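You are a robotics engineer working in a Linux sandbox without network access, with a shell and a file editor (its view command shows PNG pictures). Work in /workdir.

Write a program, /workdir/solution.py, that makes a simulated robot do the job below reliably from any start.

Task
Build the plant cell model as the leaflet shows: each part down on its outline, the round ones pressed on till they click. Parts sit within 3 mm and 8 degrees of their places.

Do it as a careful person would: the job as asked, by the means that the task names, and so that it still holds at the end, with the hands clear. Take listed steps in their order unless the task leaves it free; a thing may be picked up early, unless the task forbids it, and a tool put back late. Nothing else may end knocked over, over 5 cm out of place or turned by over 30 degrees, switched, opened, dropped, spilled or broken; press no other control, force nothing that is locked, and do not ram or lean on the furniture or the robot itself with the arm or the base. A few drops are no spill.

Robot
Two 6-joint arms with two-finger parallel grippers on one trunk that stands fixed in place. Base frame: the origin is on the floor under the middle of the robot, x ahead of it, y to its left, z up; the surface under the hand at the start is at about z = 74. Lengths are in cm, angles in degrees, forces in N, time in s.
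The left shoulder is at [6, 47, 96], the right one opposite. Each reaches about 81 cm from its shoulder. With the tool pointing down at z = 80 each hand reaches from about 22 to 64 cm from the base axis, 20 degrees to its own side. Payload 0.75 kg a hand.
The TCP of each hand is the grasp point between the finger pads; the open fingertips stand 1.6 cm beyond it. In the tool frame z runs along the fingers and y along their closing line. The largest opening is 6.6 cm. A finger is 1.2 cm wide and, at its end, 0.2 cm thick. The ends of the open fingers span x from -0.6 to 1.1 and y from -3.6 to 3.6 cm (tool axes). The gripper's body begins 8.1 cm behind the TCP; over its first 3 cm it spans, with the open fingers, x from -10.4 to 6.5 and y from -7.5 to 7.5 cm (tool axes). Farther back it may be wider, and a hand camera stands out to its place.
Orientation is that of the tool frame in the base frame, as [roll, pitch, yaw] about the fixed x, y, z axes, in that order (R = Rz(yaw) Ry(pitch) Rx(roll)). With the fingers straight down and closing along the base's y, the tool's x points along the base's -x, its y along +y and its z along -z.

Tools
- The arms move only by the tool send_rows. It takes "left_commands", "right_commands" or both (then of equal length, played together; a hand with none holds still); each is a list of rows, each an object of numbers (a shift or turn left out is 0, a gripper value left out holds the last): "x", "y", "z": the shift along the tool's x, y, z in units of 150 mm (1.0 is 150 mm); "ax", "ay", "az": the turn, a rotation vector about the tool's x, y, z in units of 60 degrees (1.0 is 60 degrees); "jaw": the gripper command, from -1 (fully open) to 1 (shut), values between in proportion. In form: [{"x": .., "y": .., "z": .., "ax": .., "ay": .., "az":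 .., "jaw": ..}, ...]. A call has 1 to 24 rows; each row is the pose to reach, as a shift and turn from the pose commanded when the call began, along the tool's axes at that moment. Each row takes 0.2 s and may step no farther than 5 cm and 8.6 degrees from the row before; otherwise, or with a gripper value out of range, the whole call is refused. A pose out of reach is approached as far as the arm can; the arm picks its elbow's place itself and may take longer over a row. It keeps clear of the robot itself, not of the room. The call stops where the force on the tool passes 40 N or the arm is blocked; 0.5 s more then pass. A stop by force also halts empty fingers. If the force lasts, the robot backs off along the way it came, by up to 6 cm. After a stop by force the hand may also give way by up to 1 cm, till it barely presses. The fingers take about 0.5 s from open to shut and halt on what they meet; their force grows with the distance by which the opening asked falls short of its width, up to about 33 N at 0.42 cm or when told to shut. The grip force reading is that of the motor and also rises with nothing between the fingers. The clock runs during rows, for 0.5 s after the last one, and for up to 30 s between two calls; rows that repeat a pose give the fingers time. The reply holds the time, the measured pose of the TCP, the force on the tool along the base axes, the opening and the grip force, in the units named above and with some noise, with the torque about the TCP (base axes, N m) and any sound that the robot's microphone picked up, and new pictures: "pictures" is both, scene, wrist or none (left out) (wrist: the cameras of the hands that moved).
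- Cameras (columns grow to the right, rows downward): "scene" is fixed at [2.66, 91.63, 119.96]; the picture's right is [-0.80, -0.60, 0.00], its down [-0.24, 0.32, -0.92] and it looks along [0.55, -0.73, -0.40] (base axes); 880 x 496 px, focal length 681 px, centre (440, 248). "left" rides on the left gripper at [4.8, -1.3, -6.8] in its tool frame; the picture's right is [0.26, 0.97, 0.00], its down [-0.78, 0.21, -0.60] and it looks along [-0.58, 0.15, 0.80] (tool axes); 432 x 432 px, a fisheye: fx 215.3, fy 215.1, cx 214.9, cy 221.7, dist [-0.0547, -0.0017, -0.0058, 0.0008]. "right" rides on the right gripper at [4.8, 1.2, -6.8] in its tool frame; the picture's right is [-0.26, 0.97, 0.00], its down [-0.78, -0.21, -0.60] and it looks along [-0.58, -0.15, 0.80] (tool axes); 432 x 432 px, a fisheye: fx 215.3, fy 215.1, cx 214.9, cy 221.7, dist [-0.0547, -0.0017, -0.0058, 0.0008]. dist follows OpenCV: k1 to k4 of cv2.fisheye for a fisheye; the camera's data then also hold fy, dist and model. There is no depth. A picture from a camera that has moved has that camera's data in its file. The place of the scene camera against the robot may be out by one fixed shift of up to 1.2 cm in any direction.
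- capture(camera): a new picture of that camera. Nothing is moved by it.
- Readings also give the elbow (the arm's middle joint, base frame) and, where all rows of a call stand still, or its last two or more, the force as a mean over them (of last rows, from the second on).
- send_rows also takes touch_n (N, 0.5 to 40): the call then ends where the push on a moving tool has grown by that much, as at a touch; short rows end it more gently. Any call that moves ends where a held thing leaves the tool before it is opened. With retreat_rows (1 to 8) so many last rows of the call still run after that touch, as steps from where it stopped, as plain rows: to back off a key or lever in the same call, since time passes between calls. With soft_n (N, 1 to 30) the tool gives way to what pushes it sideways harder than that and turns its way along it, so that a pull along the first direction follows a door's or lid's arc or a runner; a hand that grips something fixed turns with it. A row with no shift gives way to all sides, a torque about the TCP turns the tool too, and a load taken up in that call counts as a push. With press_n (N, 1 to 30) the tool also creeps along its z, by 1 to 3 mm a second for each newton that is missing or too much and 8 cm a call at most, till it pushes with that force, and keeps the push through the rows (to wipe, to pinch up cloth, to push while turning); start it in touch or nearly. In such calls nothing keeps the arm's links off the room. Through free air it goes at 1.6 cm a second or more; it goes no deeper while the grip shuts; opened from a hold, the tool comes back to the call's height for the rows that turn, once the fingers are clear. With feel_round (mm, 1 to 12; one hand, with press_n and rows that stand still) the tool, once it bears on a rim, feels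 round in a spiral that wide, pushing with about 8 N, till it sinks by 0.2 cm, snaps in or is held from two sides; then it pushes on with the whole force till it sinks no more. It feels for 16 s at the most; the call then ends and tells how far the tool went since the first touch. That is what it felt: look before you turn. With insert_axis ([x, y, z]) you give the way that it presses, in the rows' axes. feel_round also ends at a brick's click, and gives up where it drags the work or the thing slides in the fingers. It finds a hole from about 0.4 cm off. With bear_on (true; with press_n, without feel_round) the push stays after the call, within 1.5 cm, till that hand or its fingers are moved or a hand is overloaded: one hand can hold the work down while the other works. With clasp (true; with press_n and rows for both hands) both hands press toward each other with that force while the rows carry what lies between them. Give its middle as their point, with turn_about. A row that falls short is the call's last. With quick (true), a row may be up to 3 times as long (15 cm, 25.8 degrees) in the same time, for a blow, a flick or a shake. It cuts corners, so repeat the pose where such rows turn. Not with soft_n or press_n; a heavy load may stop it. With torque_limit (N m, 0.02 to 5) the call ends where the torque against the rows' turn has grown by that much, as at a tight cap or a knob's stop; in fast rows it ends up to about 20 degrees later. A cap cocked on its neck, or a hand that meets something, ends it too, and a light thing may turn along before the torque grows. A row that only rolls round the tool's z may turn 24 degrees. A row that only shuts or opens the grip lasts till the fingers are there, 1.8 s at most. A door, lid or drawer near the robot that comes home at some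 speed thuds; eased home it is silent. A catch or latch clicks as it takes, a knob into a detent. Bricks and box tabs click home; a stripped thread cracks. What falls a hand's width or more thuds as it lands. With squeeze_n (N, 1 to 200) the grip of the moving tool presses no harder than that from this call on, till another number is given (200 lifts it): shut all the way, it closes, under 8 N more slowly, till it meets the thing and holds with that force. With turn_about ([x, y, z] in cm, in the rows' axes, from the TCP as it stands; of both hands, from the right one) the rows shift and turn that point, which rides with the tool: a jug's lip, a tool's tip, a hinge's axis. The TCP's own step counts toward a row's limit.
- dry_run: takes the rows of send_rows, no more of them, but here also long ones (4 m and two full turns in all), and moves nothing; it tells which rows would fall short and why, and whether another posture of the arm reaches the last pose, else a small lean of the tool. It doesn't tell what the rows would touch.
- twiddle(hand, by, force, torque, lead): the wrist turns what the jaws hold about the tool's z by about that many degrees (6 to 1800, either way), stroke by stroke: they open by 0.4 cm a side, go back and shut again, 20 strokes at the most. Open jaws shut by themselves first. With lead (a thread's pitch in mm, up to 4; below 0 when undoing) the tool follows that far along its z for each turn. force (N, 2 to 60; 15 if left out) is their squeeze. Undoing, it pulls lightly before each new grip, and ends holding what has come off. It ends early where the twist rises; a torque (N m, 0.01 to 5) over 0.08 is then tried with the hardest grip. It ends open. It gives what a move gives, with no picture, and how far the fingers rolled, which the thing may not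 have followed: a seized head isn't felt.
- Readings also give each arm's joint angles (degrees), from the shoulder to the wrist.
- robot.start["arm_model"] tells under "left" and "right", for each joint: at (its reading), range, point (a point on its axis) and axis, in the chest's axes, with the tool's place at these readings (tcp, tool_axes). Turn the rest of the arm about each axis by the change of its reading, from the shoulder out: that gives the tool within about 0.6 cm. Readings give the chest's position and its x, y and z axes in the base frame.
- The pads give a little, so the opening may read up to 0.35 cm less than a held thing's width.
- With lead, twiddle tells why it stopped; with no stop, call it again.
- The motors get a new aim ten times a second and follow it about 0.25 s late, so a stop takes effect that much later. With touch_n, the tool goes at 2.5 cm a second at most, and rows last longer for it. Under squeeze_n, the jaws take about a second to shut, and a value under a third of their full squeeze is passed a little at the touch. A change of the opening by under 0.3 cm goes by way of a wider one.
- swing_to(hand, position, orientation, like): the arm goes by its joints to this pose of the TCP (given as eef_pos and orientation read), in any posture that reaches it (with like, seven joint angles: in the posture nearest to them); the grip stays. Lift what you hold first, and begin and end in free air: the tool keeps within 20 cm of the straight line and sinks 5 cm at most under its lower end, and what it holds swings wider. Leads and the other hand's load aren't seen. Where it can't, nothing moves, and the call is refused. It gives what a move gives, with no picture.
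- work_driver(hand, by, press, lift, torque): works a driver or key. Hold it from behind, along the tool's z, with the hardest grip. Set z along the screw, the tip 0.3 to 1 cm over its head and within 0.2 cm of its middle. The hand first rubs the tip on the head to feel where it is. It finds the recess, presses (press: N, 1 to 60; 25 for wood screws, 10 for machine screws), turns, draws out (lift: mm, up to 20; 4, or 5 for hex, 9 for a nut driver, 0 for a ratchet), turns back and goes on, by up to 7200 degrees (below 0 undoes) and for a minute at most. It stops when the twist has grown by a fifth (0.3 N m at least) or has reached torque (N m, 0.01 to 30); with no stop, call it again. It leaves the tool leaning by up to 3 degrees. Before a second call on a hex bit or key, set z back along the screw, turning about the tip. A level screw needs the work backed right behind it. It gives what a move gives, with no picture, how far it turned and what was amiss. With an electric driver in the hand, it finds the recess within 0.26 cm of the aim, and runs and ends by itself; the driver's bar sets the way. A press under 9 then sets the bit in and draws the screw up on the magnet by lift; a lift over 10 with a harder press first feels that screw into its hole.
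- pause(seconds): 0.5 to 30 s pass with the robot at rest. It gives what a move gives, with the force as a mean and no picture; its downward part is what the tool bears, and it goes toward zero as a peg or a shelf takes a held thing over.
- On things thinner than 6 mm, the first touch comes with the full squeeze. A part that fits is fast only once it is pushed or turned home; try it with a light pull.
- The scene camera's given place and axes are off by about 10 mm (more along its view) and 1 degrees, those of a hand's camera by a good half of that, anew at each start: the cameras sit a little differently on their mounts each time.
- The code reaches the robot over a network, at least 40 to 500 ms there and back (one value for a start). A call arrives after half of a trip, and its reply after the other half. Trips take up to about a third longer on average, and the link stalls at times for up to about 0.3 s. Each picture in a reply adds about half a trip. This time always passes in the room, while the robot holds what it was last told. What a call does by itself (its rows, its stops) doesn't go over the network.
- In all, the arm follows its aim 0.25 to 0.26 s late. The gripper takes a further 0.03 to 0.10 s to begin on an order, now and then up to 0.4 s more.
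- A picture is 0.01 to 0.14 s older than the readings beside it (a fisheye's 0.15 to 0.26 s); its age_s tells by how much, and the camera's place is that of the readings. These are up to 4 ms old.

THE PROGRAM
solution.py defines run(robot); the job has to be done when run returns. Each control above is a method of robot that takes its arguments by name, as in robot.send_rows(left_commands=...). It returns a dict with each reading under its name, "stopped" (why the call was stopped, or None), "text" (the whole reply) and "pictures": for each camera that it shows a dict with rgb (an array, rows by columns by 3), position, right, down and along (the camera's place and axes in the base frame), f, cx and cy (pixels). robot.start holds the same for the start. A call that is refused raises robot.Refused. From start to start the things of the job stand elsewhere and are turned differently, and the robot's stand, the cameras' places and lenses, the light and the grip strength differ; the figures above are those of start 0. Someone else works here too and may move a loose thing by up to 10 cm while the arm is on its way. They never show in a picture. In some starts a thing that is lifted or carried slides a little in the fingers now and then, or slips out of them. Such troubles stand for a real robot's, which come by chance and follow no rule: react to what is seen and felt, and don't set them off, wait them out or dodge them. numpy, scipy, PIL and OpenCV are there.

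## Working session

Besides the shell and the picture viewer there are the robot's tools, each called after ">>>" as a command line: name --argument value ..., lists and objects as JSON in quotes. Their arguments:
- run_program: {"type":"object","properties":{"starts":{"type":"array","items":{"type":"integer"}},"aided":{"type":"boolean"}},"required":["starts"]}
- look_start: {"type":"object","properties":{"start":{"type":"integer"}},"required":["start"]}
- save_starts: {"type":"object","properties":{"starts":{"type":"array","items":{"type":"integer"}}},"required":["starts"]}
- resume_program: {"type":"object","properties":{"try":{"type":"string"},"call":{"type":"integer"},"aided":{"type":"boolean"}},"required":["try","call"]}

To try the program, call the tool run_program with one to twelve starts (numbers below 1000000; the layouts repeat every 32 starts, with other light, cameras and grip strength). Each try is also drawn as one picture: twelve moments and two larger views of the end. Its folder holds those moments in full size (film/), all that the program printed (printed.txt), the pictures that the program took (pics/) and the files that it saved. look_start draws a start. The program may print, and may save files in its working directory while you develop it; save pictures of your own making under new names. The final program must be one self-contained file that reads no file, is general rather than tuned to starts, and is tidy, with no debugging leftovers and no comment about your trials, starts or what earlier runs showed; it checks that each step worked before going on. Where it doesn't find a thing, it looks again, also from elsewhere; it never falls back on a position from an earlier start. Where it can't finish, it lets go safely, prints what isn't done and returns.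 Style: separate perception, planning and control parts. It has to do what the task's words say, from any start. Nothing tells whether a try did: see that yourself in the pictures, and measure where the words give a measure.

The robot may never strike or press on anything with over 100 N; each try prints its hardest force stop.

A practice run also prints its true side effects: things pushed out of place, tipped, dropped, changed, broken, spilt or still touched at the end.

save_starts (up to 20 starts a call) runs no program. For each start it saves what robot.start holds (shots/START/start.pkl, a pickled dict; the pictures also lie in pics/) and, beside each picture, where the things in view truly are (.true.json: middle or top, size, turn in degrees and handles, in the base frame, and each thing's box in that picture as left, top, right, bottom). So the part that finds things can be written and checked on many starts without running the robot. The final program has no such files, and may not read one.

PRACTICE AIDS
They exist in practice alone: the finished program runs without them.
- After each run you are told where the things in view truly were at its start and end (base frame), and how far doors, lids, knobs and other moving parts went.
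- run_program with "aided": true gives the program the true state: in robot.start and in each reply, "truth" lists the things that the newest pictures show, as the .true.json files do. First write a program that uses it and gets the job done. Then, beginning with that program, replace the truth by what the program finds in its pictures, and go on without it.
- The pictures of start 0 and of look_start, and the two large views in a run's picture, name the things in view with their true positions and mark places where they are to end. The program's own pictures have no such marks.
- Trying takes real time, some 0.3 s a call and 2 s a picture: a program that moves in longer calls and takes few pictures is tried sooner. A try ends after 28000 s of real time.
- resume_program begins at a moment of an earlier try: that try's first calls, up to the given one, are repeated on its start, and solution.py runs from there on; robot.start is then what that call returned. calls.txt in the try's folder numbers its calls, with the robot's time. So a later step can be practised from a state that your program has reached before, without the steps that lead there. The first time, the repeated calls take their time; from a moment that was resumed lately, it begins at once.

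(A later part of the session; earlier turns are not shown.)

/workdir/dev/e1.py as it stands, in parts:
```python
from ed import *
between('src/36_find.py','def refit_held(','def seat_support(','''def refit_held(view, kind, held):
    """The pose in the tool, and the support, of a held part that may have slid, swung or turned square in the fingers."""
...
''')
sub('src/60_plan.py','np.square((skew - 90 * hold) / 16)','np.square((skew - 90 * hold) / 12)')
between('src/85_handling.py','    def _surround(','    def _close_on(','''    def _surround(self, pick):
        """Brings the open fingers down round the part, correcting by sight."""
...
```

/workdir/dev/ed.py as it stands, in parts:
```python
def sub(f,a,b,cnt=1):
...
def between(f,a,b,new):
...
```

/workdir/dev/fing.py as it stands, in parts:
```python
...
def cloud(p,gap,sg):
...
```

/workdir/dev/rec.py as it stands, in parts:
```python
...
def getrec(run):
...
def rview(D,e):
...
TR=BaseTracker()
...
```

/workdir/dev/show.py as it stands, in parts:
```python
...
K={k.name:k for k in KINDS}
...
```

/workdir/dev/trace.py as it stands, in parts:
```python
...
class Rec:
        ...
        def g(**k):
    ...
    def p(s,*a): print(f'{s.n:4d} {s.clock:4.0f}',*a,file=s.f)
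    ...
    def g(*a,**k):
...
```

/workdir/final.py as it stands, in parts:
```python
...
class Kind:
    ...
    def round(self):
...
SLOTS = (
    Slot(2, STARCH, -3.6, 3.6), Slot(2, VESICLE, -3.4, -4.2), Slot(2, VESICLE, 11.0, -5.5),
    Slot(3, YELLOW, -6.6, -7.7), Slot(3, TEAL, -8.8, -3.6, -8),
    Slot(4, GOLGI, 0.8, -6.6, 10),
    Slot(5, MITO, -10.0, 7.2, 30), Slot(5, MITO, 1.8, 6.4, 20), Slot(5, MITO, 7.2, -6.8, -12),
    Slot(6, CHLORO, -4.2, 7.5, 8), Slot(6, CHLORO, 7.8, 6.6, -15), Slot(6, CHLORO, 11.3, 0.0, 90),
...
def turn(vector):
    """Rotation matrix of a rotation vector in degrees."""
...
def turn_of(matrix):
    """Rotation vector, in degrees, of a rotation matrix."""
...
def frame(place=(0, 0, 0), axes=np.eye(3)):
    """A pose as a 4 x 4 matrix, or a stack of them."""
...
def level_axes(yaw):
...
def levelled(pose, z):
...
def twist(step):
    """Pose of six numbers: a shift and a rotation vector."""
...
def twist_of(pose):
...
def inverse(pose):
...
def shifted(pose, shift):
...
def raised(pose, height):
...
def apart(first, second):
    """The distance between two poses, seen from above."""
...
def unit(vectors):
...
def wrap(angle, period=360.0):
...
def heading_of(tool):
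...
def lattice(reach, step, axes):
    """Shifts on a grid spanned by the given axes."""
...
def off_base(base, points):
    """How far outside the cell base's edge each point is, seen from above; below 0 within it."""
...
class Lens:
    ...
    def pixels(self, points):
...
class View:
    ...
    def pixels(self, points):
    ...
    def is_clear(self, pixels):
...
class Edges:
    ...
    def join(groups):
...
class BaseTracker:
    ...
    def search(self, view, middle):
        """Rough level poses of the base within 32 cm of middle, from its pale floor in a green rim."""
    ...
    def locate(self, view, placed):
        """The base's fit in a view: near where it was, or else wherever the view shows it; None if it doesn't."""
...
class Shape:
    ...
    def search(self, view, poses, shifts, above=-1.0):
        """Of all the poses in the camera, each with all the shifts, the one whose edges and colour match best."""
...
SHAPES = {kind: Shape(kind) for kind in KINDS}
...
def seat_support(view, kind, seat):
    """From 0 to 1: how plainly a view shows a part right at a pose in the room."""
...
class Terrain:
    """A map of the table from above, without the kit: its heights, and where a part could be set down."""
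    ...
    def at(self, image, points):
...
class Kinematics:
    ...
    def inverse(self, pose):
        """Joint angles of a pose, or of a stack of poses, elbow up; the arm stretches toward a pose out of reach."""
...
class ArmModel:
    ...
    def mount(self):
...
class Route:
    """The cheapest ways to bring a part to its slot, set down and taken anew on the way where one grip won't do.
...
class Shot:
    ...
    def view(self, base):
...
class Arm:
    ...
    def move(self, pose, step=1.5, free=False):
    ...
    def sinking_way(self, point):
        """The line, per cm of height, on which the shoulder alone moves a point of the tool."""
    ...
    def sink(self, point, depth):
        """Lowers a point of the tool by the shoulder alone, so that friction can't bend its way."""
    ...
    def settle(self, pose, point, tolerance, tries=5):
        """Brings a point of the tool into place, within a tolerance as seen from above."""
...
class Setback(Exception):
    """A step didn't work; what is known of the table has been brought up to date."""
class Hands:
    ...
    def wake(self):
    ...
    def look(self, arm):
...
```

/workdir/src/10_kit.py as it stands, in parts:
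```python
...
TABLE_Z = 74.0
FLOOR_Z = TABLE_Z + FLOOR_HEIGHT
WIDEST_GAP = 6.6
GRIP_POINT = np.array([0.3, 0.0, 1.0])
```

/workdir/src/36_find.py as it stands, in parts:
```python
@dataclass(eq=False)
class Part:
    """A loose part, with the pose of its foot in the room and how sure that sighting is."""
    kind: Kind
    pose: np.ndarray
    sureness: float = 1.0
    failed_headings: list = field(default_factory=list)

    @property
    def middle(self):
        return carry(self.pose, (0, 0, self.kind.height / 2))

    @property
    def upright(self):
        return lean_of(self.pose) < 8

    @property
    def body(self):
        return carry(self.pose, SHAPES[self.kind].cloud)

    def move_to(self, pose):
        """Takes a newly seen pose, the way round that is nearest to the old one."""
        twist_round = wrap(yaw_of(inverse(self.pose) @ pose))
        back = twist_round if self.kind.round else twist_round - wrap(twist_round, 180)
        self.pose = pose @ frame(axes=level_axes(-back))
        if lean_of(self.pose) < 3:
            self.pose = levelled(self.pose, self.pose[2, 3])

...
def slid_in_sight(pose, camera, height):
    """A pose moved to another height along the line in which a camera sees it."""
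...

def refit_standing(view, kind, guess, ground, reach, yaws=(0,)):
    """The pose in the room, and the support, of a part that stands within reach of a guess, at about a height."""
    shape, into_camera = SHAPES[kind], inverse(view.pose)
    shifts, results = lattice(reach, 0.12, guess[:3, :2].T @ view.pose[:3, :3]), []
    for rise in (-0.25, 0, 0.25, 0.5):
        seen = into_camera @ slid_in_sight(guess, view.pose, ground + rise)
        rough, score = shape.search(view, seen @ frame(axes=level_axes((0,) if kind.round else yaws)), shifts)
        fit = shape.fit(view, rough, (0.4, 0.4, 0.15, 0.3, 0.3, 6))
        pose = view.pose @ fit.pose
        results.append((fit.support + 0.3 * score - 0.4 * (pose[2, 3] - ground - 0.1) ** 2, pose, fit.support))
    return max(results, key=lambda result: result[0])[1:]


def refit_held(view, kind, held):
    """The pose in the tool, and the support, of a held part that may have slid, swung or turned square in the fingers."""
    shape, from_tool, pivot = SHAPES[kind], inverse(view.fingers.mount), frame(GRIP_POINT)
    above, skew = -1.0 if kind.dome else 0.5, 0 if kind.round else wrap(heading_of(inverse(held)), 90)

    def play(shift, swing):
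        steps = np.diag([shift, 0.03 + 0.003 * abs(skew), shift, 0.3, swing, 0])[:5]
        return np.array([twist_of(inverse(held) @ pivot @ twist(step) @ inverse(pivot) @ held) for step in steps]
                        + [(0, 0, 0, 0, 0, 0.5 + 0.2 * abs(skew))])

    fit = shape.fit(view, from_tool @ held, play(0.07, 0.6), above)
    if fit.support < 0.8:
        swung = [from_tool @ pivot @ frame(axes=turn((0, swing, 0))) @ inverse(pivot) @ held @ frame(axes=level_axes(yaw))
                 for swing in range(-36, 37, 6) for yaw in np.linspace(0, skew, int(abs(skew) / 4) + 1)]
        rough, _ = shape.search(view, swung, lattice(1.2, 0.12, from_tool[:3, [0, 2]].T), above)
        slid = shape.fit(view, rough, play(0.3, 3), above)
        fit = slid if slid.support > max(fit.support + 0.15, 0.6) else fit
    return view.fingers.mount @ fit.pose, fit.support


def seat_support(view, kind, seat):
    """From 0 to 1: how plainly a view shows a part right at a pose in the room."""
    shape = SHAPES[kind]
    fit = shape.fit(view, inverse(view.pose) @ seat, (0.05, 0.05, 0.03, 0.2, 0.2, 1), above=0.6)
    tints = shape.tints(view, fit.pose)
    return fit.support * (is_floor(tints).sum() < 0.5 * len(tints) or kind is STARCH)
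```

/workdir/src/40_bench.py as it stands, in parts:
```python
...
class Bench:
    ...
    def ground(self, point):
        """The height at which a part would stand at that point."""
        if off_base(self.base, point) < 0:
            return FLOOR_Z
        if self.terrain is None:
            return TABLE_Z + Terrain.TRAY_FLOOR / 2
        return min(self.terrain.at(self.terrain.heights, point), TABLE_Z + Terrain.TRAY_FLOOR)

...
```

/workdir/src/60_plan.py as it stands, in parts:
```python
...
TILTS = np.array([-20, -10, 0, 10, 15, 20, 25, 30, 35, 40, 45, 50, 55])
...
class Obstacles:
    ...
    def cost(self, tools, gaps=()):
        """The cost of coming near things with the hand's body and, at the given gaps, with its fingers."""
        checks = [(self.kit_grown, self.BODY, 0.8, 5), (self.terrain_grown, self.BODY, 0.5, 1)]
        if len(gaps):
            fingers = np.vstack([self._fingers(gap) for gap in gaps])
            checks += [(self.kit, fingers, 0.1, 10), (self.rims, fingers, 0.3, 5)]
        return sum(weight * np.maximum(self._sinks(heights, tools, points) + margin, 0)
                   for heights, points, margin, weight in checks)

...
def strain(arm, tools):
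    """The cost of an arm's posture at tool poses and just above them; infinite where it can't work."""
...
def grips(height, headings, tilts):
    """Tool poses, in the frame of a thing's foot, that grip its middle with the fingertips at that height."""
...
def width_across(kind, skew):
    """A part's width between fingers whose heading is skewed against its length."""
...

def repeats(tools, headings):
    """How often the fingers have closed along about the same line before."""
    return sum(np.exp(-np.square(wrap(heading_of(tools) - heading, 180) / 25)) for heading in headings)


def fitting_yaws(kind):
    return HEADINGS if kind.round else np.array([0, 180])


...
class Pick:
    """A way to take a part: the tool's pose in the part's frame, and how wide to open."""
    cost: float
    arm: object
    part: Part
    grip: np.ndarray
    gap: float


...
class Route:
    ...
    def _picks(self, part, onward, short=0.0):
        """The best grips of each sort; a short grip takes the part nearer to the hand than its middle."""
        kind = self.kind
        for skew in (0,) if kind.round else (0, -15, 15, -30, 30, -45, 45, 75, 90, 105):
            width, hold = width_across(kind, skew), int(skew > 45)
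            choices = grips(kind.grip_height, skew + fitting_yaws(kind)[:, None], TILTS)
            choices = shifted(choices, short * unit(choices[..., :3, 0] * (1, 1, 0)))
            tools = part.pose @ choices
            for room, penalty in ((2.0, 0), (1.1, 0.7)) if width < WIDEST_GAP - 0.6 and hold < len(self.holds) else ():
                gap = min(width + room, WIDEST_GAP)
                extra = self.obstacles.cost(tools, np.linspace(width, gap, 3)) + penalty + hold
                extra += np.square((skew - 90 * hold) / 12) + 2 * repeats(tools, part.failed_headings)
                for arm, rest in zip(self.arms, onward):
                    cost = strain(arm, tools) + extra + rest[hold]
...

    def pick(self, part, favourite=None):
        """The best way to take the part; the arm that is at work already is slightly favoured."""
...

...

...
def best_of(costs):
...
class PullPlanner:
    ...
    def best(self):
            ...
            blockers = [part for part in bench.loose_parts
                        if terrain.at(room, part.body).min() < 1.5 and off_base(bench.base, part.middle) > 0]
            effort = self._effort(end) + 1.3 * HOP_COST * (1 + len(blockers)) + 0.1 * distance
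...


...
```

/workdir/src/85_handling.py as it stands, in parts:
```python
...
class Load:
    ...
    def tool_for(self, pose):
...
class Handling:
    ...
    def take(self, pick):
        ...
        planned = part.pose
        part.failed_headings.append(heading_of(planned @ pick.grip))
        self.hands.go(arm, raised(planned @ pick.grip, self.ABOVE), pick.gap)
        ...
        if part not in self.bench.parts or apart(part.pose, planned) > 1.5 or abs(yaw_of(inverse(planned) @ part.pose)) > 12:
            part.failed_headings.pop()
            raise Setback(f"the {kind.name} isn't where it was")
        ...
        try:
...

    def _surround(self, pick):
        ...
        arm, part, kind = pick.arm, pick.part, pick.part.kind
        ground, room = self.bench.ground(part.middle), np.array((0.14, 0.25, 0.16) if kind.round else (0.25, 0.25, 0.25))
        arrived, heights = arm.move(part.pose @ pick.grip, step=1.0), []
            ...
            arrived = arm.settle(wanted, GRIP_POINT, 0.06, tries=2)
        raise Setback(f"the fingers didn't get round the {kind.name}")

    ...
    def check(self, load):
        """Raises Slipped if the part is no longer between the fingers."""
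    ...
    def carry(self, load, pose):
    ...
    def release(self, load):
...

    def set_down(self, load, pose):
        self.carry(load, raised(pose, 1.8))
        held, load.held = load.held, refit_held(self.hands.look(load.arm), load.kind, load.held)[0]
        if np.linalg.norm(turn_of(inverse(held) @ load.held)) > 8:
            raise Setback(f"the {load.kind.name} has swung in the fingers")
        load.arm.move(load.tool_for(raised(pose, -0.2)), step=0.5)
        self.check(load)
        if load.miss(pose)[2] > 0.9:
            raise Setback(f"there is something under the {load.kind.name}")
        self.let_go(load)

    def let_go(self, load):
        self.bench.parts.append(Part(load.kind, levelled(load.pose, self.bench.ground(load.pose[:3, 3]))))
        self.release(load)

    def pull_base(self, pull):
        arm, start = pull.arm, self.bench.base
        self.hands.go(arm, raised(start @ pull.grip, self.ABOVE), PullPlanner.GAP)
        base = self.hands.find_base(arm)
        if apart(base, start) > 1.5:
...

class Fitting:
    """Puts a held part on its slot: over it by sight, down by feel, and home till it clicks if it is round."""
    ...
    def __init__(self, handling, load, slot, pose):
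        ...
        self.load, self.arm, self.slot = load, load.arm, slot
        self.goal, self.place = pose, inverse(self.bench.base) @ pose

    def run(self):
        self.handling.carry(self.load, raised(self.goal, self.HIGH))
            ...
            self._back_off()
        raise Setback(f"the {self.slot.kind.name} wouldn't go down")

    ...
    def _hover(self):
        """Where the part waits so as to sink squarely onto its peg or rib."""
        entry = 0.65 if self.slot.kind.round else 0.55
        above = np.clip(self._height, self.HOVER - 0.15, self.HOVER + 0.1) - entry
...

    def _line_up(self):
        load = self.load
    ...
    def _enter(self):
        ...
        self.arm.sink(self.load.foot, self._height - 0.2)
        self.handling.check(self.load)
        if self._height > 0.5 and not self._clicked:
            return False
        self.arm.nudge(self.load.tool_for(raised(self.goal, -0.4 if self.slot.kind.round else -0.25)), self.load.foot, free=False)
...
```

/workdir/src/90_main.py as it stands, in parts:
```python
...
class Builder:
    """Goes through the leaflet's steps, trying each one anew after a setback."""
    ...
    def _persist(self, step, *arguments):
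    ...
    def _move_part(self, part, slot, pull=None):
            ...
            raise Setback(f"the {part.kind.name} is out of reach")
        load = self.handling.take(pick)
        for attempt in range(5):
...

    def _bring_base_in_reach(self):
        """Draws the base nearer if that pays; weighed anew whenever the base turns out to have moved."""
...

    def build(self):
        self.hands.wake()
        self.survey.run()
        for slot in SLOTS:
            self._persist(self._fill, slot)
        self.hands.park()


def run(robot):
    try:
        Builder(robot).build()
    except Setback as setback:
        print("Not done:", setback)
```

```bash
cd /workdir && cat dev/ed.py dev/rec.py dev/t2.py dev/l1.py dev/q1.py dev/load.py; ls runs | tail -30
```

```text
def sub(f,a,b,cnt=1):
    f='/workdir/'+f; s=open(f).read(); assert a in s,(f,a); open(f,'w').write(s.replace(a,b,cnt))
def between(f,a,b,new):
    f='/workdir/'+f; s=open(f).read(); i=s.index(a); j=len(s) if b is None else s.index(b,i); open(f,'w').write(s[:i]+new+s[j:])
from show import *
def getrec(run):
    D=pickle.load(open(f'/workdir/runs/{run}/rec.pkl','rb')); st=D['start']
    D['kin']={h:Kinematics(st['arm_model'][h],np.array(st['chest position'])) for h in ('left','right')}
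    D['lens']={h:getlens(st['pictures'][h]) for h in ('left','right')}
    D['byn']={e['n']:e for e in D['views']}
    return D
def rmodel(D,e):
    m=ArmModel(D['kin'][e['h']],e['given']); m.values=e['values']; return m
def rview(D,e):
    m=rmodel(D,e); return View(e['rgb'],D['lens'][e['h']],m.camera(e['joints']),Fingers(m.mount,e['gap']),e['base'])
def rpic(D,e,s=2,box=(60,60,372,372),g=.8,notes=True):
    v=rview(D,e); o=np.array(box[:2])
    im=big((e['rgb'][box[1]:box[3],box[0]:box[2]]/255.)**g*255,s)
    for n in e['notes'] if notes else ():
        if n[0] in('standing','held'):
            k=K[n[1]]; pose=inverse(v.pose)@n[3] if n[0]=='standing' else inverse(v.fingers.mount)@n[3]
            dots(im,v.lens.pixels(carry(pose,SHAPES[k].edges(pose)[0]))-o,s,(0,255,255),.7)
        if n[0]=='base':
            dots(im,v.lens.pixels(carry(n[1],TR.outline[::2]))-o,s,(255,0,255),.5)
    cv2.putText(im,f"{e['n']} {e['by'][0]}",(2,12),0,.45,(0,0,255),1); return im
TR=BaseTracker()
if __name__=='__main__':
    D=getrec(sys.argv[1]); ns=[int(a) for a in sys.argv[4:]]; cols=int(sys.argv[2]); s=float(sys.argv[3])
    box=tuple(map(int,os.environ.get('BOX','60,60,372,372').split(',')))
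    es=[min(D['views'],key=lambda e:abs(e['n']-n)) for n in ns]
    save('r',grid([rpic(D,e,s,box,notes=not os.environ.get('RAW')) for e in es],cols))
from rec import *
import glob,multiprocessing as mp
def parts(view, kind, held):
    shape, from_tool, pivot = SHAPES[kind], inverse(view.fingers.mount), frame(GRIP_POINT)
    above, skew = -1.0 if kind.dome else 0.5, 0 if kind.round else wrap(heading_of(inverse(held)), 90)
    def play(shift, swing, roll):
        steps = np.diag([shift, 0.03 + 0.003 * abs(skew), shift, roll, swing, 0])[:5]
        return np.array([twist_of(inverse(held) @ pivot @ twist(step) @ inverse(pivot) @ held) for step in steps] + [(0, 0, 0, 0, 0, roll+0.2 + 0.2 * abs(skew))])
    fit = shape.fit(view, from_tool @ held, play(0.07, 0.6,.3), above)
    if fit.support>=.8: return None
    swung = [from_tool @ pivot @ frame(axes=turn((0, swing, 0))) @ inverse(pivot) @ held @ frame(axes=level_axes(yaw)) for swing in (0,-5,5,-10,10) for yaw in np.linspace(0, skew, int(abs(skew) / 4) + 1)]
    rough, _ = shape.search(view, swung, lattice(1.0, 0.1, from_tool[:3, [0, 2]].T), above)
    slid = shape.fit(view, rough, play(0.2, 2,1.5), above)
    d=view.fingers.mount@slid.pose@inverse(held)
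    return fit.support,slid.support,carry(d,GRIP_POINT)-GRIP_POINT,turn_of(d),skew
def job(r):
    D=getrec(r); out=[]; last=None
    for e in D['views']:
        for n in e['notes']:
            if n[0]=='held':
                x=parts(rview(D,e),K[n[1]],n[2])
                if x and (x[1]>x[0]+.08 or x[0]<.5) and not(r=='013_start3' and 225<e['n']<320): out.append(f"{r[:3]}_{r[9:]}:{e['n']} {n[1][:5]} {x[0]:.2f} {x[1]:.2f} {x[2]} {np.round(x[3])} sk{x[4]:.0f}")
    return out
with mp.Pool(8) as p:
    for o in p.map(job,[g.split('/')[-1] for g in sorted(glob.glob('/workdir/runs/01[2-4]_*'))]):
        if o: print(*o,sep='\n')
import sys,re
for run in sys.argv[1:]:
    L=open(f'/workdir/runs/{run}/log.txt').read().split('\n'); print('\n==',run,end=' ')
    def num(l,k=3): return ','.join(f'{float(x):.2f}'.replace('0.','.') for x in re.search(r'\[(.*?)\]',l).group(1).split()[:k])
    out=[]
    for i,l in enumerate(L):
        w=l[10:].split()
        if not w: continue
        if w[0]=='TAKE': out.append(f'\n{l[:4]} {w[1][:6]} {[x for x in w if x in("left","right")][0][0].upper()} {w[-7]}'); st=0
        elif w[0]=='FIT': out.append(f'FIT{w[1]} {w[3]}')
        elif w[0]=='SET': out.append('SET')
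        elif w[0]=='inhand':
            v=[float(x) for x in re.search(r'\[(.*?)\]',l).group(1).split()]
            if max(map(abs,v[:3]))>.2 or max(map(abs,v[3:]))>3: out.append(f'[inhand {l[:4].strip()} '+num(l,6)+']')
        elif w[0]=='lower': out.append('v'+num(l).split(',')[2])
        elif w[0]=='feel': out.append('F')
        elif w[0]=='seat': out.append('s'+w[1])
        elif w[0]=='OK': out.append('OK')
        elif w[0]=='NOT': out.append('NOTOK')
        elif w[0]=='NO': out.append('NOBASE')
        elif w[0]=='LOOK': out.append(f'\n{l[:4]} LOOK')
        elif w[0] in('pull','pulled'): out.append(' '.join(w[:3]) if w[0]=='pull' else 'pulled')
        elif w[0]=='SETBACK': out.append(f'SB({l[:4].strip()}):'+' '.join(w[2:]))
        elif w[0]=='!': out.append(w[-1] if w[-1] in('snap','pop') else '' if 'sank and' in l else '!'+l[:4].strip()+' '+' '.join(w[2:9]))
        elif w[0]=='END': out.append('\n'+l)
        elif w[0].isupper() and len(w[0])>3 and w[0].isalpha(): out.append(' '.join(w[:8]))
        elif 'Traceback' in l or not l[:4].strip().isdigit(): out.append('\n'+l)
    print(*[o for o in out if o])
from show import *
st=pickle.load(open('/workdir/shots/0/start.pkl','rb'))
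class FA:
    def __init__(s,h): s.side=h; s.kinematics=Kinematics(st['arm_model'][h],np.array(st['chest position'])); s.tool=np.eye(4)
arms=[FA('left'),FA('right')]
k=arms[0].kinematics; q=np.array([20,-10,100,25,70,-40.]); assert abs(k.inverse(k.forward(q))-q).max()<.05,k.inverse(k.forward(q))
TT=pickle.load(open('terr.pkl','rb'))
def mkbench(s):
    th={}
    for c in('scene','left','right'):
        for t in json.load(open(f'/workdir/shots/{s}/pics/000_{c}.true.json'))['things']: th[(t['name'],tuple(t['centre']))]=t
    B=[t for t in th.values() if 'base' in t['name']][0]; base=level_frame(*B['centre'][:2],76,B['yaw'])
    parts=[Part(k,level_frame(*t['centre'][:2],t['foot_top_z'][0],t['yaw'])) for t in th.values() for k in KINDS if k.name in t['name']]
    T=Terrain.__new__(Terrain); x,y=(c+np.arange(z*4)/4 for c,z in zip(T.CORNER,T.SIZE)); T.points=np.stack(np.broadcast_arrays(x[:,None],y[None],74.7),-1)
    if s in TT: T.heights,T.level=TT[s][:2]
    else:
        T.heights=np.full(T.points.shape[:2],74,np.float32); sp=np.zeros_like(T.heights); T.paint(sp,np.vstack([base_corners(base)]+[p.footprint(3) for p in parts]),1); T.level=sp>0
    return Bench(base,T,parts)
def hd(T): return f"h{bearing(-T[:2,0]):.0f}t{tilt_of(T):.0f}"
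def bring(b,slot,part,pull=None):
    out=''
    for n in range(5):
        r=Route(arms,b,slot,part,pull); p=r.pick(part)
        if p.cost==np.inf: return out+' FAIL'
        T=part.pose@p.grip; p.arm.tool=T; sk=wrap(bearing(-p.grip[:2,0]),180)*(not slot.kind.round)
        held=inverse(p.grip)
        held=inverse(frame(axes=level_axes(-wrap(sk,90)*(abs(wrap(sk,90))<44)-sk*(abs(abs(sk)-45)<1)))@p.grip)
        u=r.put(p.arm,held); out+=f"{p.arm.side[0]}{tilt_of(T):.0f}"+(f"s{sk:.0f}" if abs(sk)>1 else '')+f"[{p.cost:.0f}]"
        if u.cost==np.inf: return out+' FAILPUT'
        if u.on_slot: b.parts.remove(part); b.placed.append(slot); return out
        part.pose=levelled(u.pose,b.ground(u.pose[:3,3])); out+=f">({u.pose[0,3]:.0f},{u.pose[1,3]:.0f},{lean_of(u.pose):.0f})"
        if pull: return out
    return out+' LOOP'
if __name__=='__main__':
  for s in map(int,sys.argv[1:]):
    t0=time.time(); b=mkbench(s); pl=PullPlanner(arms,b).best(); out=[]
    for p in pl.blockers: out.append('clear '+p.kind.name[:4]+':'+bring(b,[x for x in SLOTS if x.kind==p.kind][0],p,pl))
    print(s,'far',np.sort([min(np.linalg.norm((p.middle-a.kinematics.shoulder)[:2]) for a in arms) for p in mkbench(s).parts])[-2:],'pull',round(pl.distance),round(pl.cost),pl.arm and (pl.arm.side,hd(b.base@pl.grip),(b.base@pl.grip)[:3,3]-b.base[:3,3]),*out); b.base=shifted(b.base,(-pl.distance,0,0))
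    print('   ',*[x for x in [sl.kind.name[:4]+':'+bring(b,sl,choose_part(arms,b,sl)) for sl in SLOTS if b.loose(sl.kind)] if not x.endswith(('[0]','[1]')) or '>' in x],round(time.time()-t0))
import glob,pickle,time,json,os,sys
for _f in sorted(glob.glob('/workdir/src/*.py')): exec(compile(open(_f).read(),_f,'exec'))
np.set_printoptions(precision=2,suppress=True,linewidth=200)
def cam_pose(p):
    u,_,vt=np.linalg.svd(np.array([p['right'],p['down'],p['along']],float).T); return frame(p['position'],u@vt)
_L={}
def getlens(p):
    k=(p['f'],p['cx'],p['cy'])
    if k not in _L: _L[k]=Lens(p)
    return _L[k]
def save(n,im): cv2.imwrite('/workdir/v/'+n+'.png',np.ascontiguousarray(np.clip(im,0,255).astype(np.uint8)[...,::-1]))
def grid(ims,cols):
    ims=list(ims)
    while len(ims)%cols: ims.append(np.zeros_like(ims[0]))
    return np.vstack([np.hstack(ims[i:i+cols]) for i in range(0,len(ims),cols)])
def big(rgb,s=2): return cv2.resize(np.clip(rgb,0,255).astype(np.uint8),None,fx=s,fy=s,interpolation=cv2.INTER_CUBIC)
def dots(im,uv,s=2,col=(0,0,255),r=1):
    for u in np.reshape(uv,(-1,2)):
        if np.isfinite(u).all() and abs(u).max()<2000: cv2.circle(im,tuple(np.int32(((u+.5)*s-.5)*16)),int(r*16),col,-1,cv2.LINE_AA,4)
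007_start2
007_start3
007_start6
007_start9
008_start11
008_start12
008_start2
008_start4
009_start12
009_start2
009_start4
009_start6
010_start6
011_start6
012_start2
012_start6
013_start0
013_start1
013_start3
013_start4
013_start5
013_start7
014_start10
014_start11
014_start12
014_start13
014_start14
014_start15
014_start8
014_start9
```

```bash
cd /workdir/dev && cat > e5.py <<'E'
from ed import *
between('src/10_kit.py','''    @property
    def grip_height(self):''','''    @property
    def power''','''    @property
    def grip_heights(self):
        """How far above the part's foot the fingertips may stay, each with its cost; the usual one comes first."""
        if self.dome:
            return (0.38, 0), (0.58, 1.0)
        return ((0.8, 0), (1.35, 0.7)) if self.plate else ((0.62, 0), (1.2, 2.5))

    @property
    def grip_height(self):
        return self.grip_heights[0][0]

''')
sub('src/36_find.py','failed_headings: list','failed_grips: list')
sub('src/60_plan.py',"checks += [(self.kit, fingers, 0.1, 10), (self.rims, fingers, 0.3, 5)]",
 "checks += [(self.kit, fingers, 0.1, 10), (self.terrain.heights, fingers, 0.15, 10), (self.rims, fingers, 0.3, 3)]")
between('src/60_plan.py','def repeats(','def fitting_yaws','''def repeats(tools, height, failed_grips):
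    """How often the fingers have failed along about the same line and at about the same height."""
    return sum(np.exp(-np.square(wrap(heading_of(tools) - heading, 180) / 25) - np.square((height - level) / 0.5))
               for heading, level in failed_grips)


''')
sub('src/60_plan.py','''    """A way to take a part: the tool's pose in the part's frame, and how wide to open."""
    cost: float
    arm: object
    part: Part
    grip: np.ndarray
''','''    """A way to take a part: the tool's pose in the part's frame, the fingertips' height, and how wide to open."""
    cost: float
    arm: object
    part: Part
    grip: np.ndarray
    height: float
''')
between('src/60_plan.py','''        for skew in (0,) if kind.round else (0, -15''','''    def pick(self''','''        skews = (0,) if kind.round else (0, -15, 15, -30, 30, -45, 45, 75, 90, 105)
        for skew, (height, height_cost) in itertools.product(skews, kind.grip_heights):
            width, hold = width_across(kind, skew), int(skew > 45)
            if width > WIDEST_GAP - 0.6 or hold >= len(self.holds):
                continue
            choices = grips(height, skew + fitting_yaws(kind)[:, None], TILTS)
            choices = shifted(choices, short * unit(choices[..., :3, 0] * (1, 1, 0)))
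            tools = part.pose @ choices
            extra = height_cost + hold + np.square((skew - 90 * hold) / 12) + 2 * repeats(tools, height, part.failed_grips)
            by_arm = [strain(arm, tools) + extra + rest[hold] for arm, rest in zip(self.arms, onward)]
            for room, room_cost in ((2.0, 0), (1.1, 0.7)):
                gap = min(width + room, WIDEST_GAP)
                crowding = self.obstacles.cost(tools, np.linspace(width, gap, 3)) + room_cost
                for arm, costs in zip(self.arms, by_arm + crowding):
                    yield Pick(costs.min(), arm, part, choices[best_of(costs)], height, gap)

''')
sub('src/60_plan.py','terrain.at(room, part.body).min() < 1.5','terrain.at(room, part.body).min() < 2.2')
sub('src/85_handling.py','part.failed_headings.append(heading_of(planned @ pick.grip))','part.failed_grips.append((heading_of(planned @ pick.grip), pick.height))')
sub('src/85_handling.py','part.failed_headings.pop()','part.failed_grips.pop()')
between('src/85_handling.py','''        ground, room = self.bench.ground(part.middle), np.array(''','''        raise Setback(f"the fingers didn't get''','''        ground, heights = self.bench.ground(part.middle), []
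        room = np.array((0.14, 0.25, 0.23) if kind.dome else (0.3, 0.25, 0.3))
        arrived = arm.move(part.pose @ pick.grip, step=1.0)
        for leniency in (1, 1.2, 1.4, 1.7):
            if heights:
                arrived = arm.settle(part.pose @ pick.grip, GRIP_POINT, 0.06, tries=2)
            pose, support = refit_standing(self.hands.look(arm), kind, part.pose, ground, 0.7, (-6, 0, 6))
            if support < 0.5 or not arrived:
                break
            heights.append(pose[2, 3])
            part.move_to(slid_in_sight(pose, arm.camera, standing_height(np.mean(heights), ground)))
            miss = carry(arm.tool, GRIP_POINT) - carry(part.pose @ pick.grip, GRIP_POINT) + (0, 0, 0.06)
            if (abs(miss @ level_axes(heading_of(arm.tool))) < leniency * room).all():
                return
''')
sub('src/36_find.py','''def refit_standing(''','''def standing_height(seen, mapped):
    """The height of a part's foot as it is seen, drawn toward the likeliest level that it may stand on."""
    levels = np.array([TABLE_Z, TABLE_Z + Terrain.TRAY_FLOOR, max(mapped, TABLE_Z + Terrain.TRAY_FLOOR)])
    level = levels[abs(levels - 0.6 * seen - 0.4 * mapped).argmin()]
    return seen + np.clip((level - seen) / 2, -0.17, 0.17)


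def refit_standing(''')
sub('src/40_bench.py','''        if off_base(self.base, point) < 0:
            return FLOOR_Z
''','''        if off_base(self.base, point) < 0:
            return FLOOR_Z + max((part.kind.height for part in self.placed_parts if part.bears(point)), default=0)
''')
sub('src/36_find.py','''    def move_to(self, pose):''','''    def bears(self, point):
        """Whether something at that point would stand on the part's plate."""
        x, y, _ = carry(inverse(self.pose), point)
        return bool(self.kind.plate) and np.hypot(x / self.kind.length, y / self.kind.width) < 0.45

    def move_to(self, pose):''')
E
python3 e5.py && cat > t5.py <<'E'
from rec import *
import glob,multiprocessing as mp
def parts(view, kind, held):
    shape, from_tool, pivot = SHAPES[kind], inverse(view.fingers.mount), frame(GRIP_POINT)
    above, skew = -1.0 if kind.dome else 0.5, 0 if kind.round else wrap(heading_of(inverse(held)), 90)
    def play(shift, swing, roll):
        steps = np.diag([shift, 0.03 + 0.003 * abs(skew), shift, roll, swing, 0])[:5]
        return np.array([twist_of(inverse(held) @ pivot @ twist(step) @ inverse(pivot) @ held) for step in steps] + [(0, 0, 0, 0, 0, roll+0.2 + 0.2 * abs(skew))])
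    fit = shape.fit(view, from_tool @ held, play(0.07, 0.6,.3), above)
    if fit.support>=.66: return None
    out=f'{fit.support:.2f}'
    for sw in ((0,-5,5,-10,10),(-16,16,-22,22,-28,28,-34,34)):
        swung = [from_tool @ pivot @ frame(axes=turn((0, swing, 0))) @ inverse(pivot) @ held @ frame(axes=level_axes(yaw)) for swing in sw for yaw in np.linspace(0, skew, int(abs(skew) / 4) + 1)]
        rough, _ = shape.search(view, swung, lattice(1.0, 0.1, from_tool[:3, [0, 2]].T), above)
        slid = shape.fit(view, rough, play(0.2, 2,1.5), above)
        d=view.fingers.mount@slid.pose@inverse(held)
        out+=f' | {slid.support:.2f} {(carry(d,GRIP_POINT)-GRIP_POINT)[[0,2]]} {turn_of(d)[1]:.0f}'
    return out
def job(r):
    D=getrec(r); out=[]; last=None
    for e in D['views']:
        for n in e['notes']:
            if n[0]=='held':
                x=parts(rview(D,e),K[n[1]],n[2])
                if x and not(r=='013_start3' and 240<e['n']<320): out.append(f"{r[:3]}_{r[9:]}:{e['n']} {n[1][:8]} {e['by'][0]} {x}")
    return out
with mp.Pool(2) as p:
    for o in p.map(job,[g.split('/')[-1] for g in sorted(glob.glob('/workdir/runs/01[2-4]_*'))]):
        if o: print(*o,sep='\n')
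E
time python3 t5.py
```

```text
012_2:97 vesicle _sight 0.61 | 0.68 [-0.14  0.27] -10 | 0.90 [-0.03  0.28] -28
012_2:251 mitochon _sight 0.56 | 0.69 [-0.62  0.85] -4 | 0.19 [-0.25  0.86] 28
012_2:257 mitochon _sight 0.58 | 0.62 [-0.57  0.82] -5 | 0.41 [-0.21 -0.11] -17
012_2:263 mitochon _sight 0.66 | 0.58 [-0.58  0.86] -5 | 0.29 [-0.27  0.94] 28
012_2:269 mitochon _sight 0.58 | 0.51 [-0.66  0.94] -5 | 0.30 [-0.24  0.76] 16
012_6:154 vesicle _sight 0.40 | 0.87 [ 0.07 -0.24] 11 | 0.90 [-0.   -0.13] 17
013_0:298 golgi bo _sight 0.59 | 0.97 [-0.01 -0.03] 3 | 0.69 [0.37 0.49] -18
013_3:143 yellow r _sight 0.61 | 0.93 [-0.11  0.2 ] -5 | 0.74 [0.41 0.96] -34
013_3:240 golgi bo _sight 0.59 | 0.61 [-0.46  0.28] 10 | 0.74 [-0.3  -0.01] 15
013_7:177 yellow r _sight 0.55 | 1.00 [-0.03  0.49] -3 | 0.61 [0.21 0.53] -15
014_10:231 mitochon _sight 0.55 | 0.65 [0.67 0.61] 4 | 0.59 [0.76 0.92] -16
014_10:233 mitochon _sight 0.65 | 0.90 [-0.04 -0.13] 9 | 0.69 [0.28 0.38] -34
014_10:246 mitochon _sight 0.63 | 0.97 [-0.09 -0.13] 9 | 0.74 [0.22 0.37] -34
014_10:250 mitochon _sight 0.63 | 0.97 [-0.09 -0.14] 9 | 0.72 [0.22 0.36] -34
014_10:303 mitochon _sight 0.32 | 0.93 [-0.26 -0.02] 0 | 0.72 [ 0.1 -0.2] -34
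014_11:222 mitochon _sight 0.37 | 0.56 [0.83 1.02] 6 | 0.53 [0.79 1.07] -23
014_11:224 mitochon _sight 0.45 | 0.96 [-0.91 -0.79] -4 | 0.63 [-0.92  0.68] 20
014_11:229 mitochon _sight 0.43 | 0.89 [-0.92 -0.78] -4 | 0.57 [-0.95  0.73] 29
014_11:232 mitochon _sight 0.44 | 0.78 [-0.96 -0.7 ] -4 | 0.48 [0.48 0.36] -22
014_12:120 vesicle _sight 0.50 | 0.66 [-0.11  0.13] -5 | 0.48 [-0.15  0.06] -16
014_12:427 nucleus _sight 0.66 | 0.85 [-0.07 -0.04] -2 | 0.39 [0.23 0.3 ] -34
014_13:246 mitochon _sight 0.66 | 0.89 [-0.12  0.19] 1 | 0.76 [ 0.39 -0.05] -15
014_15:53 starch g set_down 0.61 | 0.88 [-0.27  0.48] 9 | 0.86 [-0.36  0.53] 15
014_15:303 mitochon _sight 0.50 | 0.97 [-0.14  0.58] -3 | 0.64 [0.18 0.51] -28
014_8:228 teal ret _sight 0.23 | 0.80 [-0.11  0.08] 0 | 0.60 [0.28 0.95] 28
014_8:233 teal ret _sight 0.13 | 0.79 [-0.1   0.12] 1 | 0.58 [0.27 1.  ] 28
real	1m48.789s
user	2m49.297s
sys	0m27.111s
```

```bash
cd /workdir/dev && cat > e6.py <<'E'
from ed import *
between('src/36_find.py','''    def play(shift, swing):''','''def seat_support''','''    def play(shift, swing, roll):
        steps = np.diag([shift, 0.03 + 0.003 * abs(skew), shift, roll, swing])
        return np.array([twist_of(inverse(held) @ pivot @ twist(np.r_[step, 0]) @ inverse(pivot) @ held) for step in steps]
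                        + [(0, 0, 0, 0, 0, roll + 0.2 + 0.2 * abs(skew))])

    fit = shape.fit(view, from_tool @ held, play(0.07, 0.6, 0.3), above)
    for swings, enough in (((0, -5, 5, -10, 10), 0.76), ((-16, 16, -22, 22, -28, 28, -34, 34), 0.83)):
        if fit.support < 0.75:
            swung = [from_tool @ pivot @ frame(axes=turn((0, swing, 0))) @ inverse(pivot) @ held @ frame(axes=level_axes(yaw))
                     for swing in swings for yaw in np.linspace(0, skew, int(abs(skew) / 4) + 1)]
            rough, _ = shape.search(view, swung, lattice(1.0, 0.1, from_tool[:3, [0, 2]].T), above)
            slid = shape.fit(view, rough, play(0.2, 2, 1.5), above)
            fit = slid if slid.support > max(fit.support + 0.15, enough) else fit
    return view.fingers.mount @ fit.pose, fit.support


''')
between('src/36_find.py','''    shifts, results = lattice(reach''','''def refit_held''','''    shifts, results = lattice(reach, 0.12, guess[:3, :2].T @ view.pose[:3, :3]), []
    for rise in (-0.25, 0, 0.25, 0.5):
        seen = into_camera @ slid_in_sight(guess, view.pose, ground + rise)
        turned = seen @ frame(axes=level_axes((0,) if kind.round else yaws))
        for near in (shifts, shifts[np.linalg.norm(shifts, axis=1) < 0.3]):
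            rough, score = shape.search(view, turned, near)
            fit = shape.fit(view, rough, (0.4, 0.4, 0.15, 0.3, 0.3, 6))
            pose = view.pose @ fit.pose
            surprise = 0.4 * (pose[2, 3] - ground - 0.1) ** 2 + 0.1 * apart(pose, view.pose @ seen) ** 2
            results.append((fit.support + 0.3 * score - surprise, pose, fit.support))
    return max(results, key=lambda result: result[0])[1:]


''')
sub('src/85_handling.py','''@dataclass
class Load''','''class Jammed(Setback):
    """A part won't go on its slot as it is held."""


@dataclass
class Load''')
between('src/85_handling.py','''    def set_down(self''','''    def pull_base''','''    def set_down(self, load, pose):
        self.carry(load, raised(pose, 1.8))
        load.arm.move(load.tool_for(raised(pose, -0.2)), step=0.5)
        self.check(load)
        if load.miss(pose)[2] > 1.3:
            raise Setback(f"there is something under the {load.kind.name}")
        self._let_go(load)

    def abandon(self, load):
        """Lowers the part onto whatever is under it, and leaves it there."""
        foot = load.pose[:3, 3]
        load.arm.move(raised(load.arm.tool, self.bench.ground(foot) - foot[2]), step=0.5)
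        self._let_go(load)

    def _let_go(self, load):
        self.bench.parts.append(Part(load.kind, levelled(load.pose, self.bench.ground(load.pose[:3, 3]))))
        self.release(load)

''')
sub('src/85_handling.py','''raise Setback(f"the {self.slot.kind.name} wouldn't go down")''','''raise Jammed(f"the {self.slot.kind.name} wouldn't go down")''')
sub('src/85_handling.py','''        self.goal, self.place = pose, inverse(self.bench.base) @ pose
''','''        self.goal, self.place = pose, inverse(self.bench.base) @ pose
        self.entry = 0.65 if slot.kind.round else 0.55
''')
between('src/85_handling.py','''        entry = 0.65 if self.slot''','''    def _line_up''','''        above = np.clip(self._height, self.HOVER - 0.15, self.HOVER + 0.1) - self.entry
        return shifted(raised(self.goal, self.entry), above * self.arm.sinking_way(self.load.foot))

''')
sub('src/85_handling.py','''        self.handling.check(self.load)
        if self._height > 0.5 and not self._clicked:
''','''        if -0.2 < self._height - self.entry < 0 and not self._clicked:
            self.arm.sink(self.load.foot, 0.3)
        self.handling.check(self.load)
        if self._height > self.entry - 0.15 and not self._clicked:
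''')
between('src/90_main.py','''        load = self.handling.take(pick)''','''    def _bring_base''','''        load, jammed = self.handling.take(pick), False
        for attempt in range(6):
            put = route.put(load.arm, load.held, onto_slot=attempt < 3 and not jammed)
            try:
                if put.cost == np.inf:
                    return self.handling.set_down(load, load.origin)
                if put.on_slot:
                    return Fitting(self.handling, load, slot, put.pose).run()
                return self.handling.set_down(load, put.pose)
            except Slipped:
                raise
            except Setback as setback:
                jammed |= isinstance(setback, Jammed)
                route = Route(self.arms, self.bench, slot, pull=pull)
        self.handling.abandon(load)

''')
between('src/90_main.py','''    def build(self):''',None,'''    def build(self):
        self.hands.wake()
        self._persist(self.survey.run)
        for slot in SLOTS:
            self._persist(self._fill, slot)

    def withdraw(self):
        self._persist(self.hands.park)


def run(robot):
    builder = Builder(robot)
    for stage in (builder.build, builder.withdraw):
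        try:
            stage()
        except Setback as setback:
            print(f"Stopped, because {setback}.")
    if builder.bench.open_slots:
        print("Not in place:", ", ".join(slot.kind.name for slot in builder.bench.open_slots))
''')
E
python3 e6.py && cat > t6.py <<'E'
from rec import *
D=getrec('014_start12')
for e in D['views']:
    for n in e['notes']:
        if n[0]=='standing' and 170<e['n']<215:
            v=rview(D,e); k=K[n[1]]
            g=min((74,74.6),key=lambda z:abs(z-n[2][2,3]))
            t=time.time(); p,s=refit_standing(v,k,n[2],g,0.7,(-6,0,6))
            print(e['n'],n[1],e['by'][0],'old',twist_of(inverse(n[2])@n[3])[[0,1,2,5]],round(n[4],2),'new',twist_of(inverse(n[2])@p)[[0,1,2,5]],round(s,2),round(time.time()-t,2))
E
python3 t6.py; cat show.py | head -30
```

```text
190 teal reticulum _surround old [-0.03  0.02  0.01 -0.3 ] 0.99 new [-0.03  0.02  0.01 -0.3 ] 0.99 0.4
192 teal reticulum _close_on old [-0.54 -0.33 -0.44 -4.59] 0.61 new [-0.04 -0.04  0.04  0.02] 0.96 0.41
198 teal reticulum _surround old [0.29 0.1  0.45 1.28] 0.96 new [0.29 0.1  0.44 1.29] 0.96 0.41
201 teal reticulum _surround old [-0.03  0.04  0.    0.04] 0.97 new [-0.03  0.04  0.    0.04] 0.97 0.4
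203 teal reticulum _close_on old [ 0.04 -0.02 -0.    0.36] 0.96 new [ 0.04 -0.02 -0.    0.36] 0.96 0.4
from load import *
def getlog(run):
    L=pickle.load(open(f'/workdir/runs/{run}/log.pkl','rb')); E=pickle.load(open(f'/workdir/runs/{run}/extra.pkl','rb'))
    for e in E: e['pic']=L[e['i']][2]['pictures'][e['h']]; e['truth']=L[e['i']][2].get('truth')
    f=f'/workdir/runs/{run}/models.pkl'
    if os.path.exists(f):
        M=pickle.load(open(f,'rb')); st=L[0][2]; mod={}
        for h,(vals,mount) in M.items():
            mod[h]=ArmModel(Kinematics(st['arm_model'][h],np.array(st['chest position'])),mount); mod[h].values=vals
        for e in E: m=mod[e['h']]; e['tool']=m.tool(e['joints']); e['mount']=m.mount; e['cam']=e['tool']@e['mount']; e['model']=m
    return L,E
def eview(e):
    return View(e['pic']['rgb'],getlens(e['pic']),e['cam'],Fingers(e['mount'],e['gap']),e['G'][e['h']]@level_frame(*e['base']['centre'][:2],76,e['base']['yaw']))
def crop(e,s=3,box=(130,110,310,290),g=.8):
    im=big((e['pic']['rgb'][box[1]:box[3],box[0]:box[2]]/255.)**g*255,s); cv2.putText(im,f"{e['i']} {e['tag']} {e.get('kind','')}",(2,12),0,.45,(0,0,255),1); return im
S7=[0,2,3,6,9,10,14,15]
K={k.name:k for k in KINDS}
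def overlay(v,sh,pose,size=190,txt='',g=.75,pose2=None):
    P=sh.outline(pose)[0]; px=v.lens.pixels(carry(pose,P)); c=(px.max(0)+px.min(0))/2; r=int((px.max(0)-px.min(0)).max()/2*1.25+5)
    o=np.round(c).astype(int)-r; im=cv2.getRectSubPix(v.rgb,(2*r+1,2*r+1),tuple(map(float,o+r))); s=size/(2*r+1)
    im=cv2.resize(((np.clip(im,0,255)/255)**g*255).astype(np.uint8),(size,size),interpolation=cv2.INTER_CUBIC)
    if pose2 is not None: dots(im,v.lens.pixels(carry(pose2,sh.outline(pose2)[0][::2]))-o,s,(255,0,255),.6)
    dots(im,px[::2]-o,s,(0,255,255),.8); cr=sh.edges(pose)[0][64:]
    if len(cr): dots(im,v.lens.pixels(carry(pose,cr[::2]))-o,s,(255,255,255),.6)
    cv2.putText(im,txt,(1,11),0,.4,(255,255,255),1); return im
```

```bash
cd /workdir/dev && cat > t7.py <<'E'
from rec import *
import glob,multiprocessing as mp
def job(r):
    D=getrec(r); e=D['views'][-1]; v=rview(D,e); placed=[SLOTS[i] for i in e['placed']]
    if len(placed)<15: return r
    f=TR.locate(v,placed)
    if f is None: return r+' nobase'
    base=v.pose@f.pose; out=f'{r[:3]}_{r[9:]:2} {f.hits:3d} '
    for sl in SLOTS:
        sh=SHAPES[sl.kind]; seat=base@sl.pose
        vis=v.is_clear(v.pixels(carry(seat,sh.cloud[::8]))).mean()
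        out+=f' {seat_support(v,sl.kind,seat):.2f}' if vis>.8 else '  -  '
    return out
with mp.Pool(2) as p:
    for o in p.map(job,[g.split('/')[-1] for g in sorted(glob.glob('/workdir/runs/01[2-4]_*'))]): print(o)
E
time python3 t7.py; BOX=0,0,432,432 RAW=1 python3 rec.py 014_start8 1 2 9999
```

```text
012_2  318  0.61 0.91 1.00 0.84  -   0.98  -   0.98  -   0.98  -   0.95  -    -   0.93
012_6  265  0.70 0.94 1.00  -    -   0.93  -   0.98  -    -    -   0.93  -    -   0.88
013_0  295  0.65  -    -    -   0.90  -   0.89 0.98 1.00  -   0.98  -   0.83 1.00 0.99
013_1  289  0.82  -    -    -   0.96  -   0.91 1.00 1.00  -   0.98 0.88 0.86 0.91 0.96
013_3  372  0.67  -   0.94  -   0.98  -   0.86  -   0.96 0.91 0.96 0.96 0.74 0.85 0.98
013_4  346  0.91 1.00 0.97  -   0.98  -   0.82  -   0.98  -   0.96 0.96 0.77 0.85 0.82
013_5  361  0.82 1.00 1.00 0.81 0.94  -    -    -   0.98  -   0.96 0.94 0.79 1.00 0.88
013_7  323  0.79  -    -    -   0.98  -   0.93 0.98 1.00  -   0.98 0.83 0.83 0.48 0.92
014_10 333  0.97 1.00 0.97  -   0.96  -   0.88  -   1.00  -   0.96 0.82 0.79 0.82 0.88
014_11 336  0.89 1.00  -    -   0.96  -   0.88  -   0.96  -   1.00 0.92 0.79 0.97 0.82
014_start12
014_13 291  0.82  -    -    -   1.00  -   0.91 0.98 0.96  -   0.98  -   0.78 0.67 0.97
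014_14 266  0.76 0.83  -    -   1.00  -   0.89 1.00 0.98  -   0.98  -   0.82 0.85 1.00
014_15 355  0.72 0.94 1.00 0.85 1.00 0.98  -   0.96  -   0.98  -   0.98  -    -   0.95
014_8  319  0.94 1.00  -    -   0.92  -   0.89 0.92 0.93  -   0.98  -   0.79 1.00 0.95
014_9  282  0.94 0.96  -    -   1.00  -   0.91 0.98  -    -   0.96  -   0.81 1.00 0.89
real	0m15.786s
user	0m17.115s
sys	0m11.172s
```

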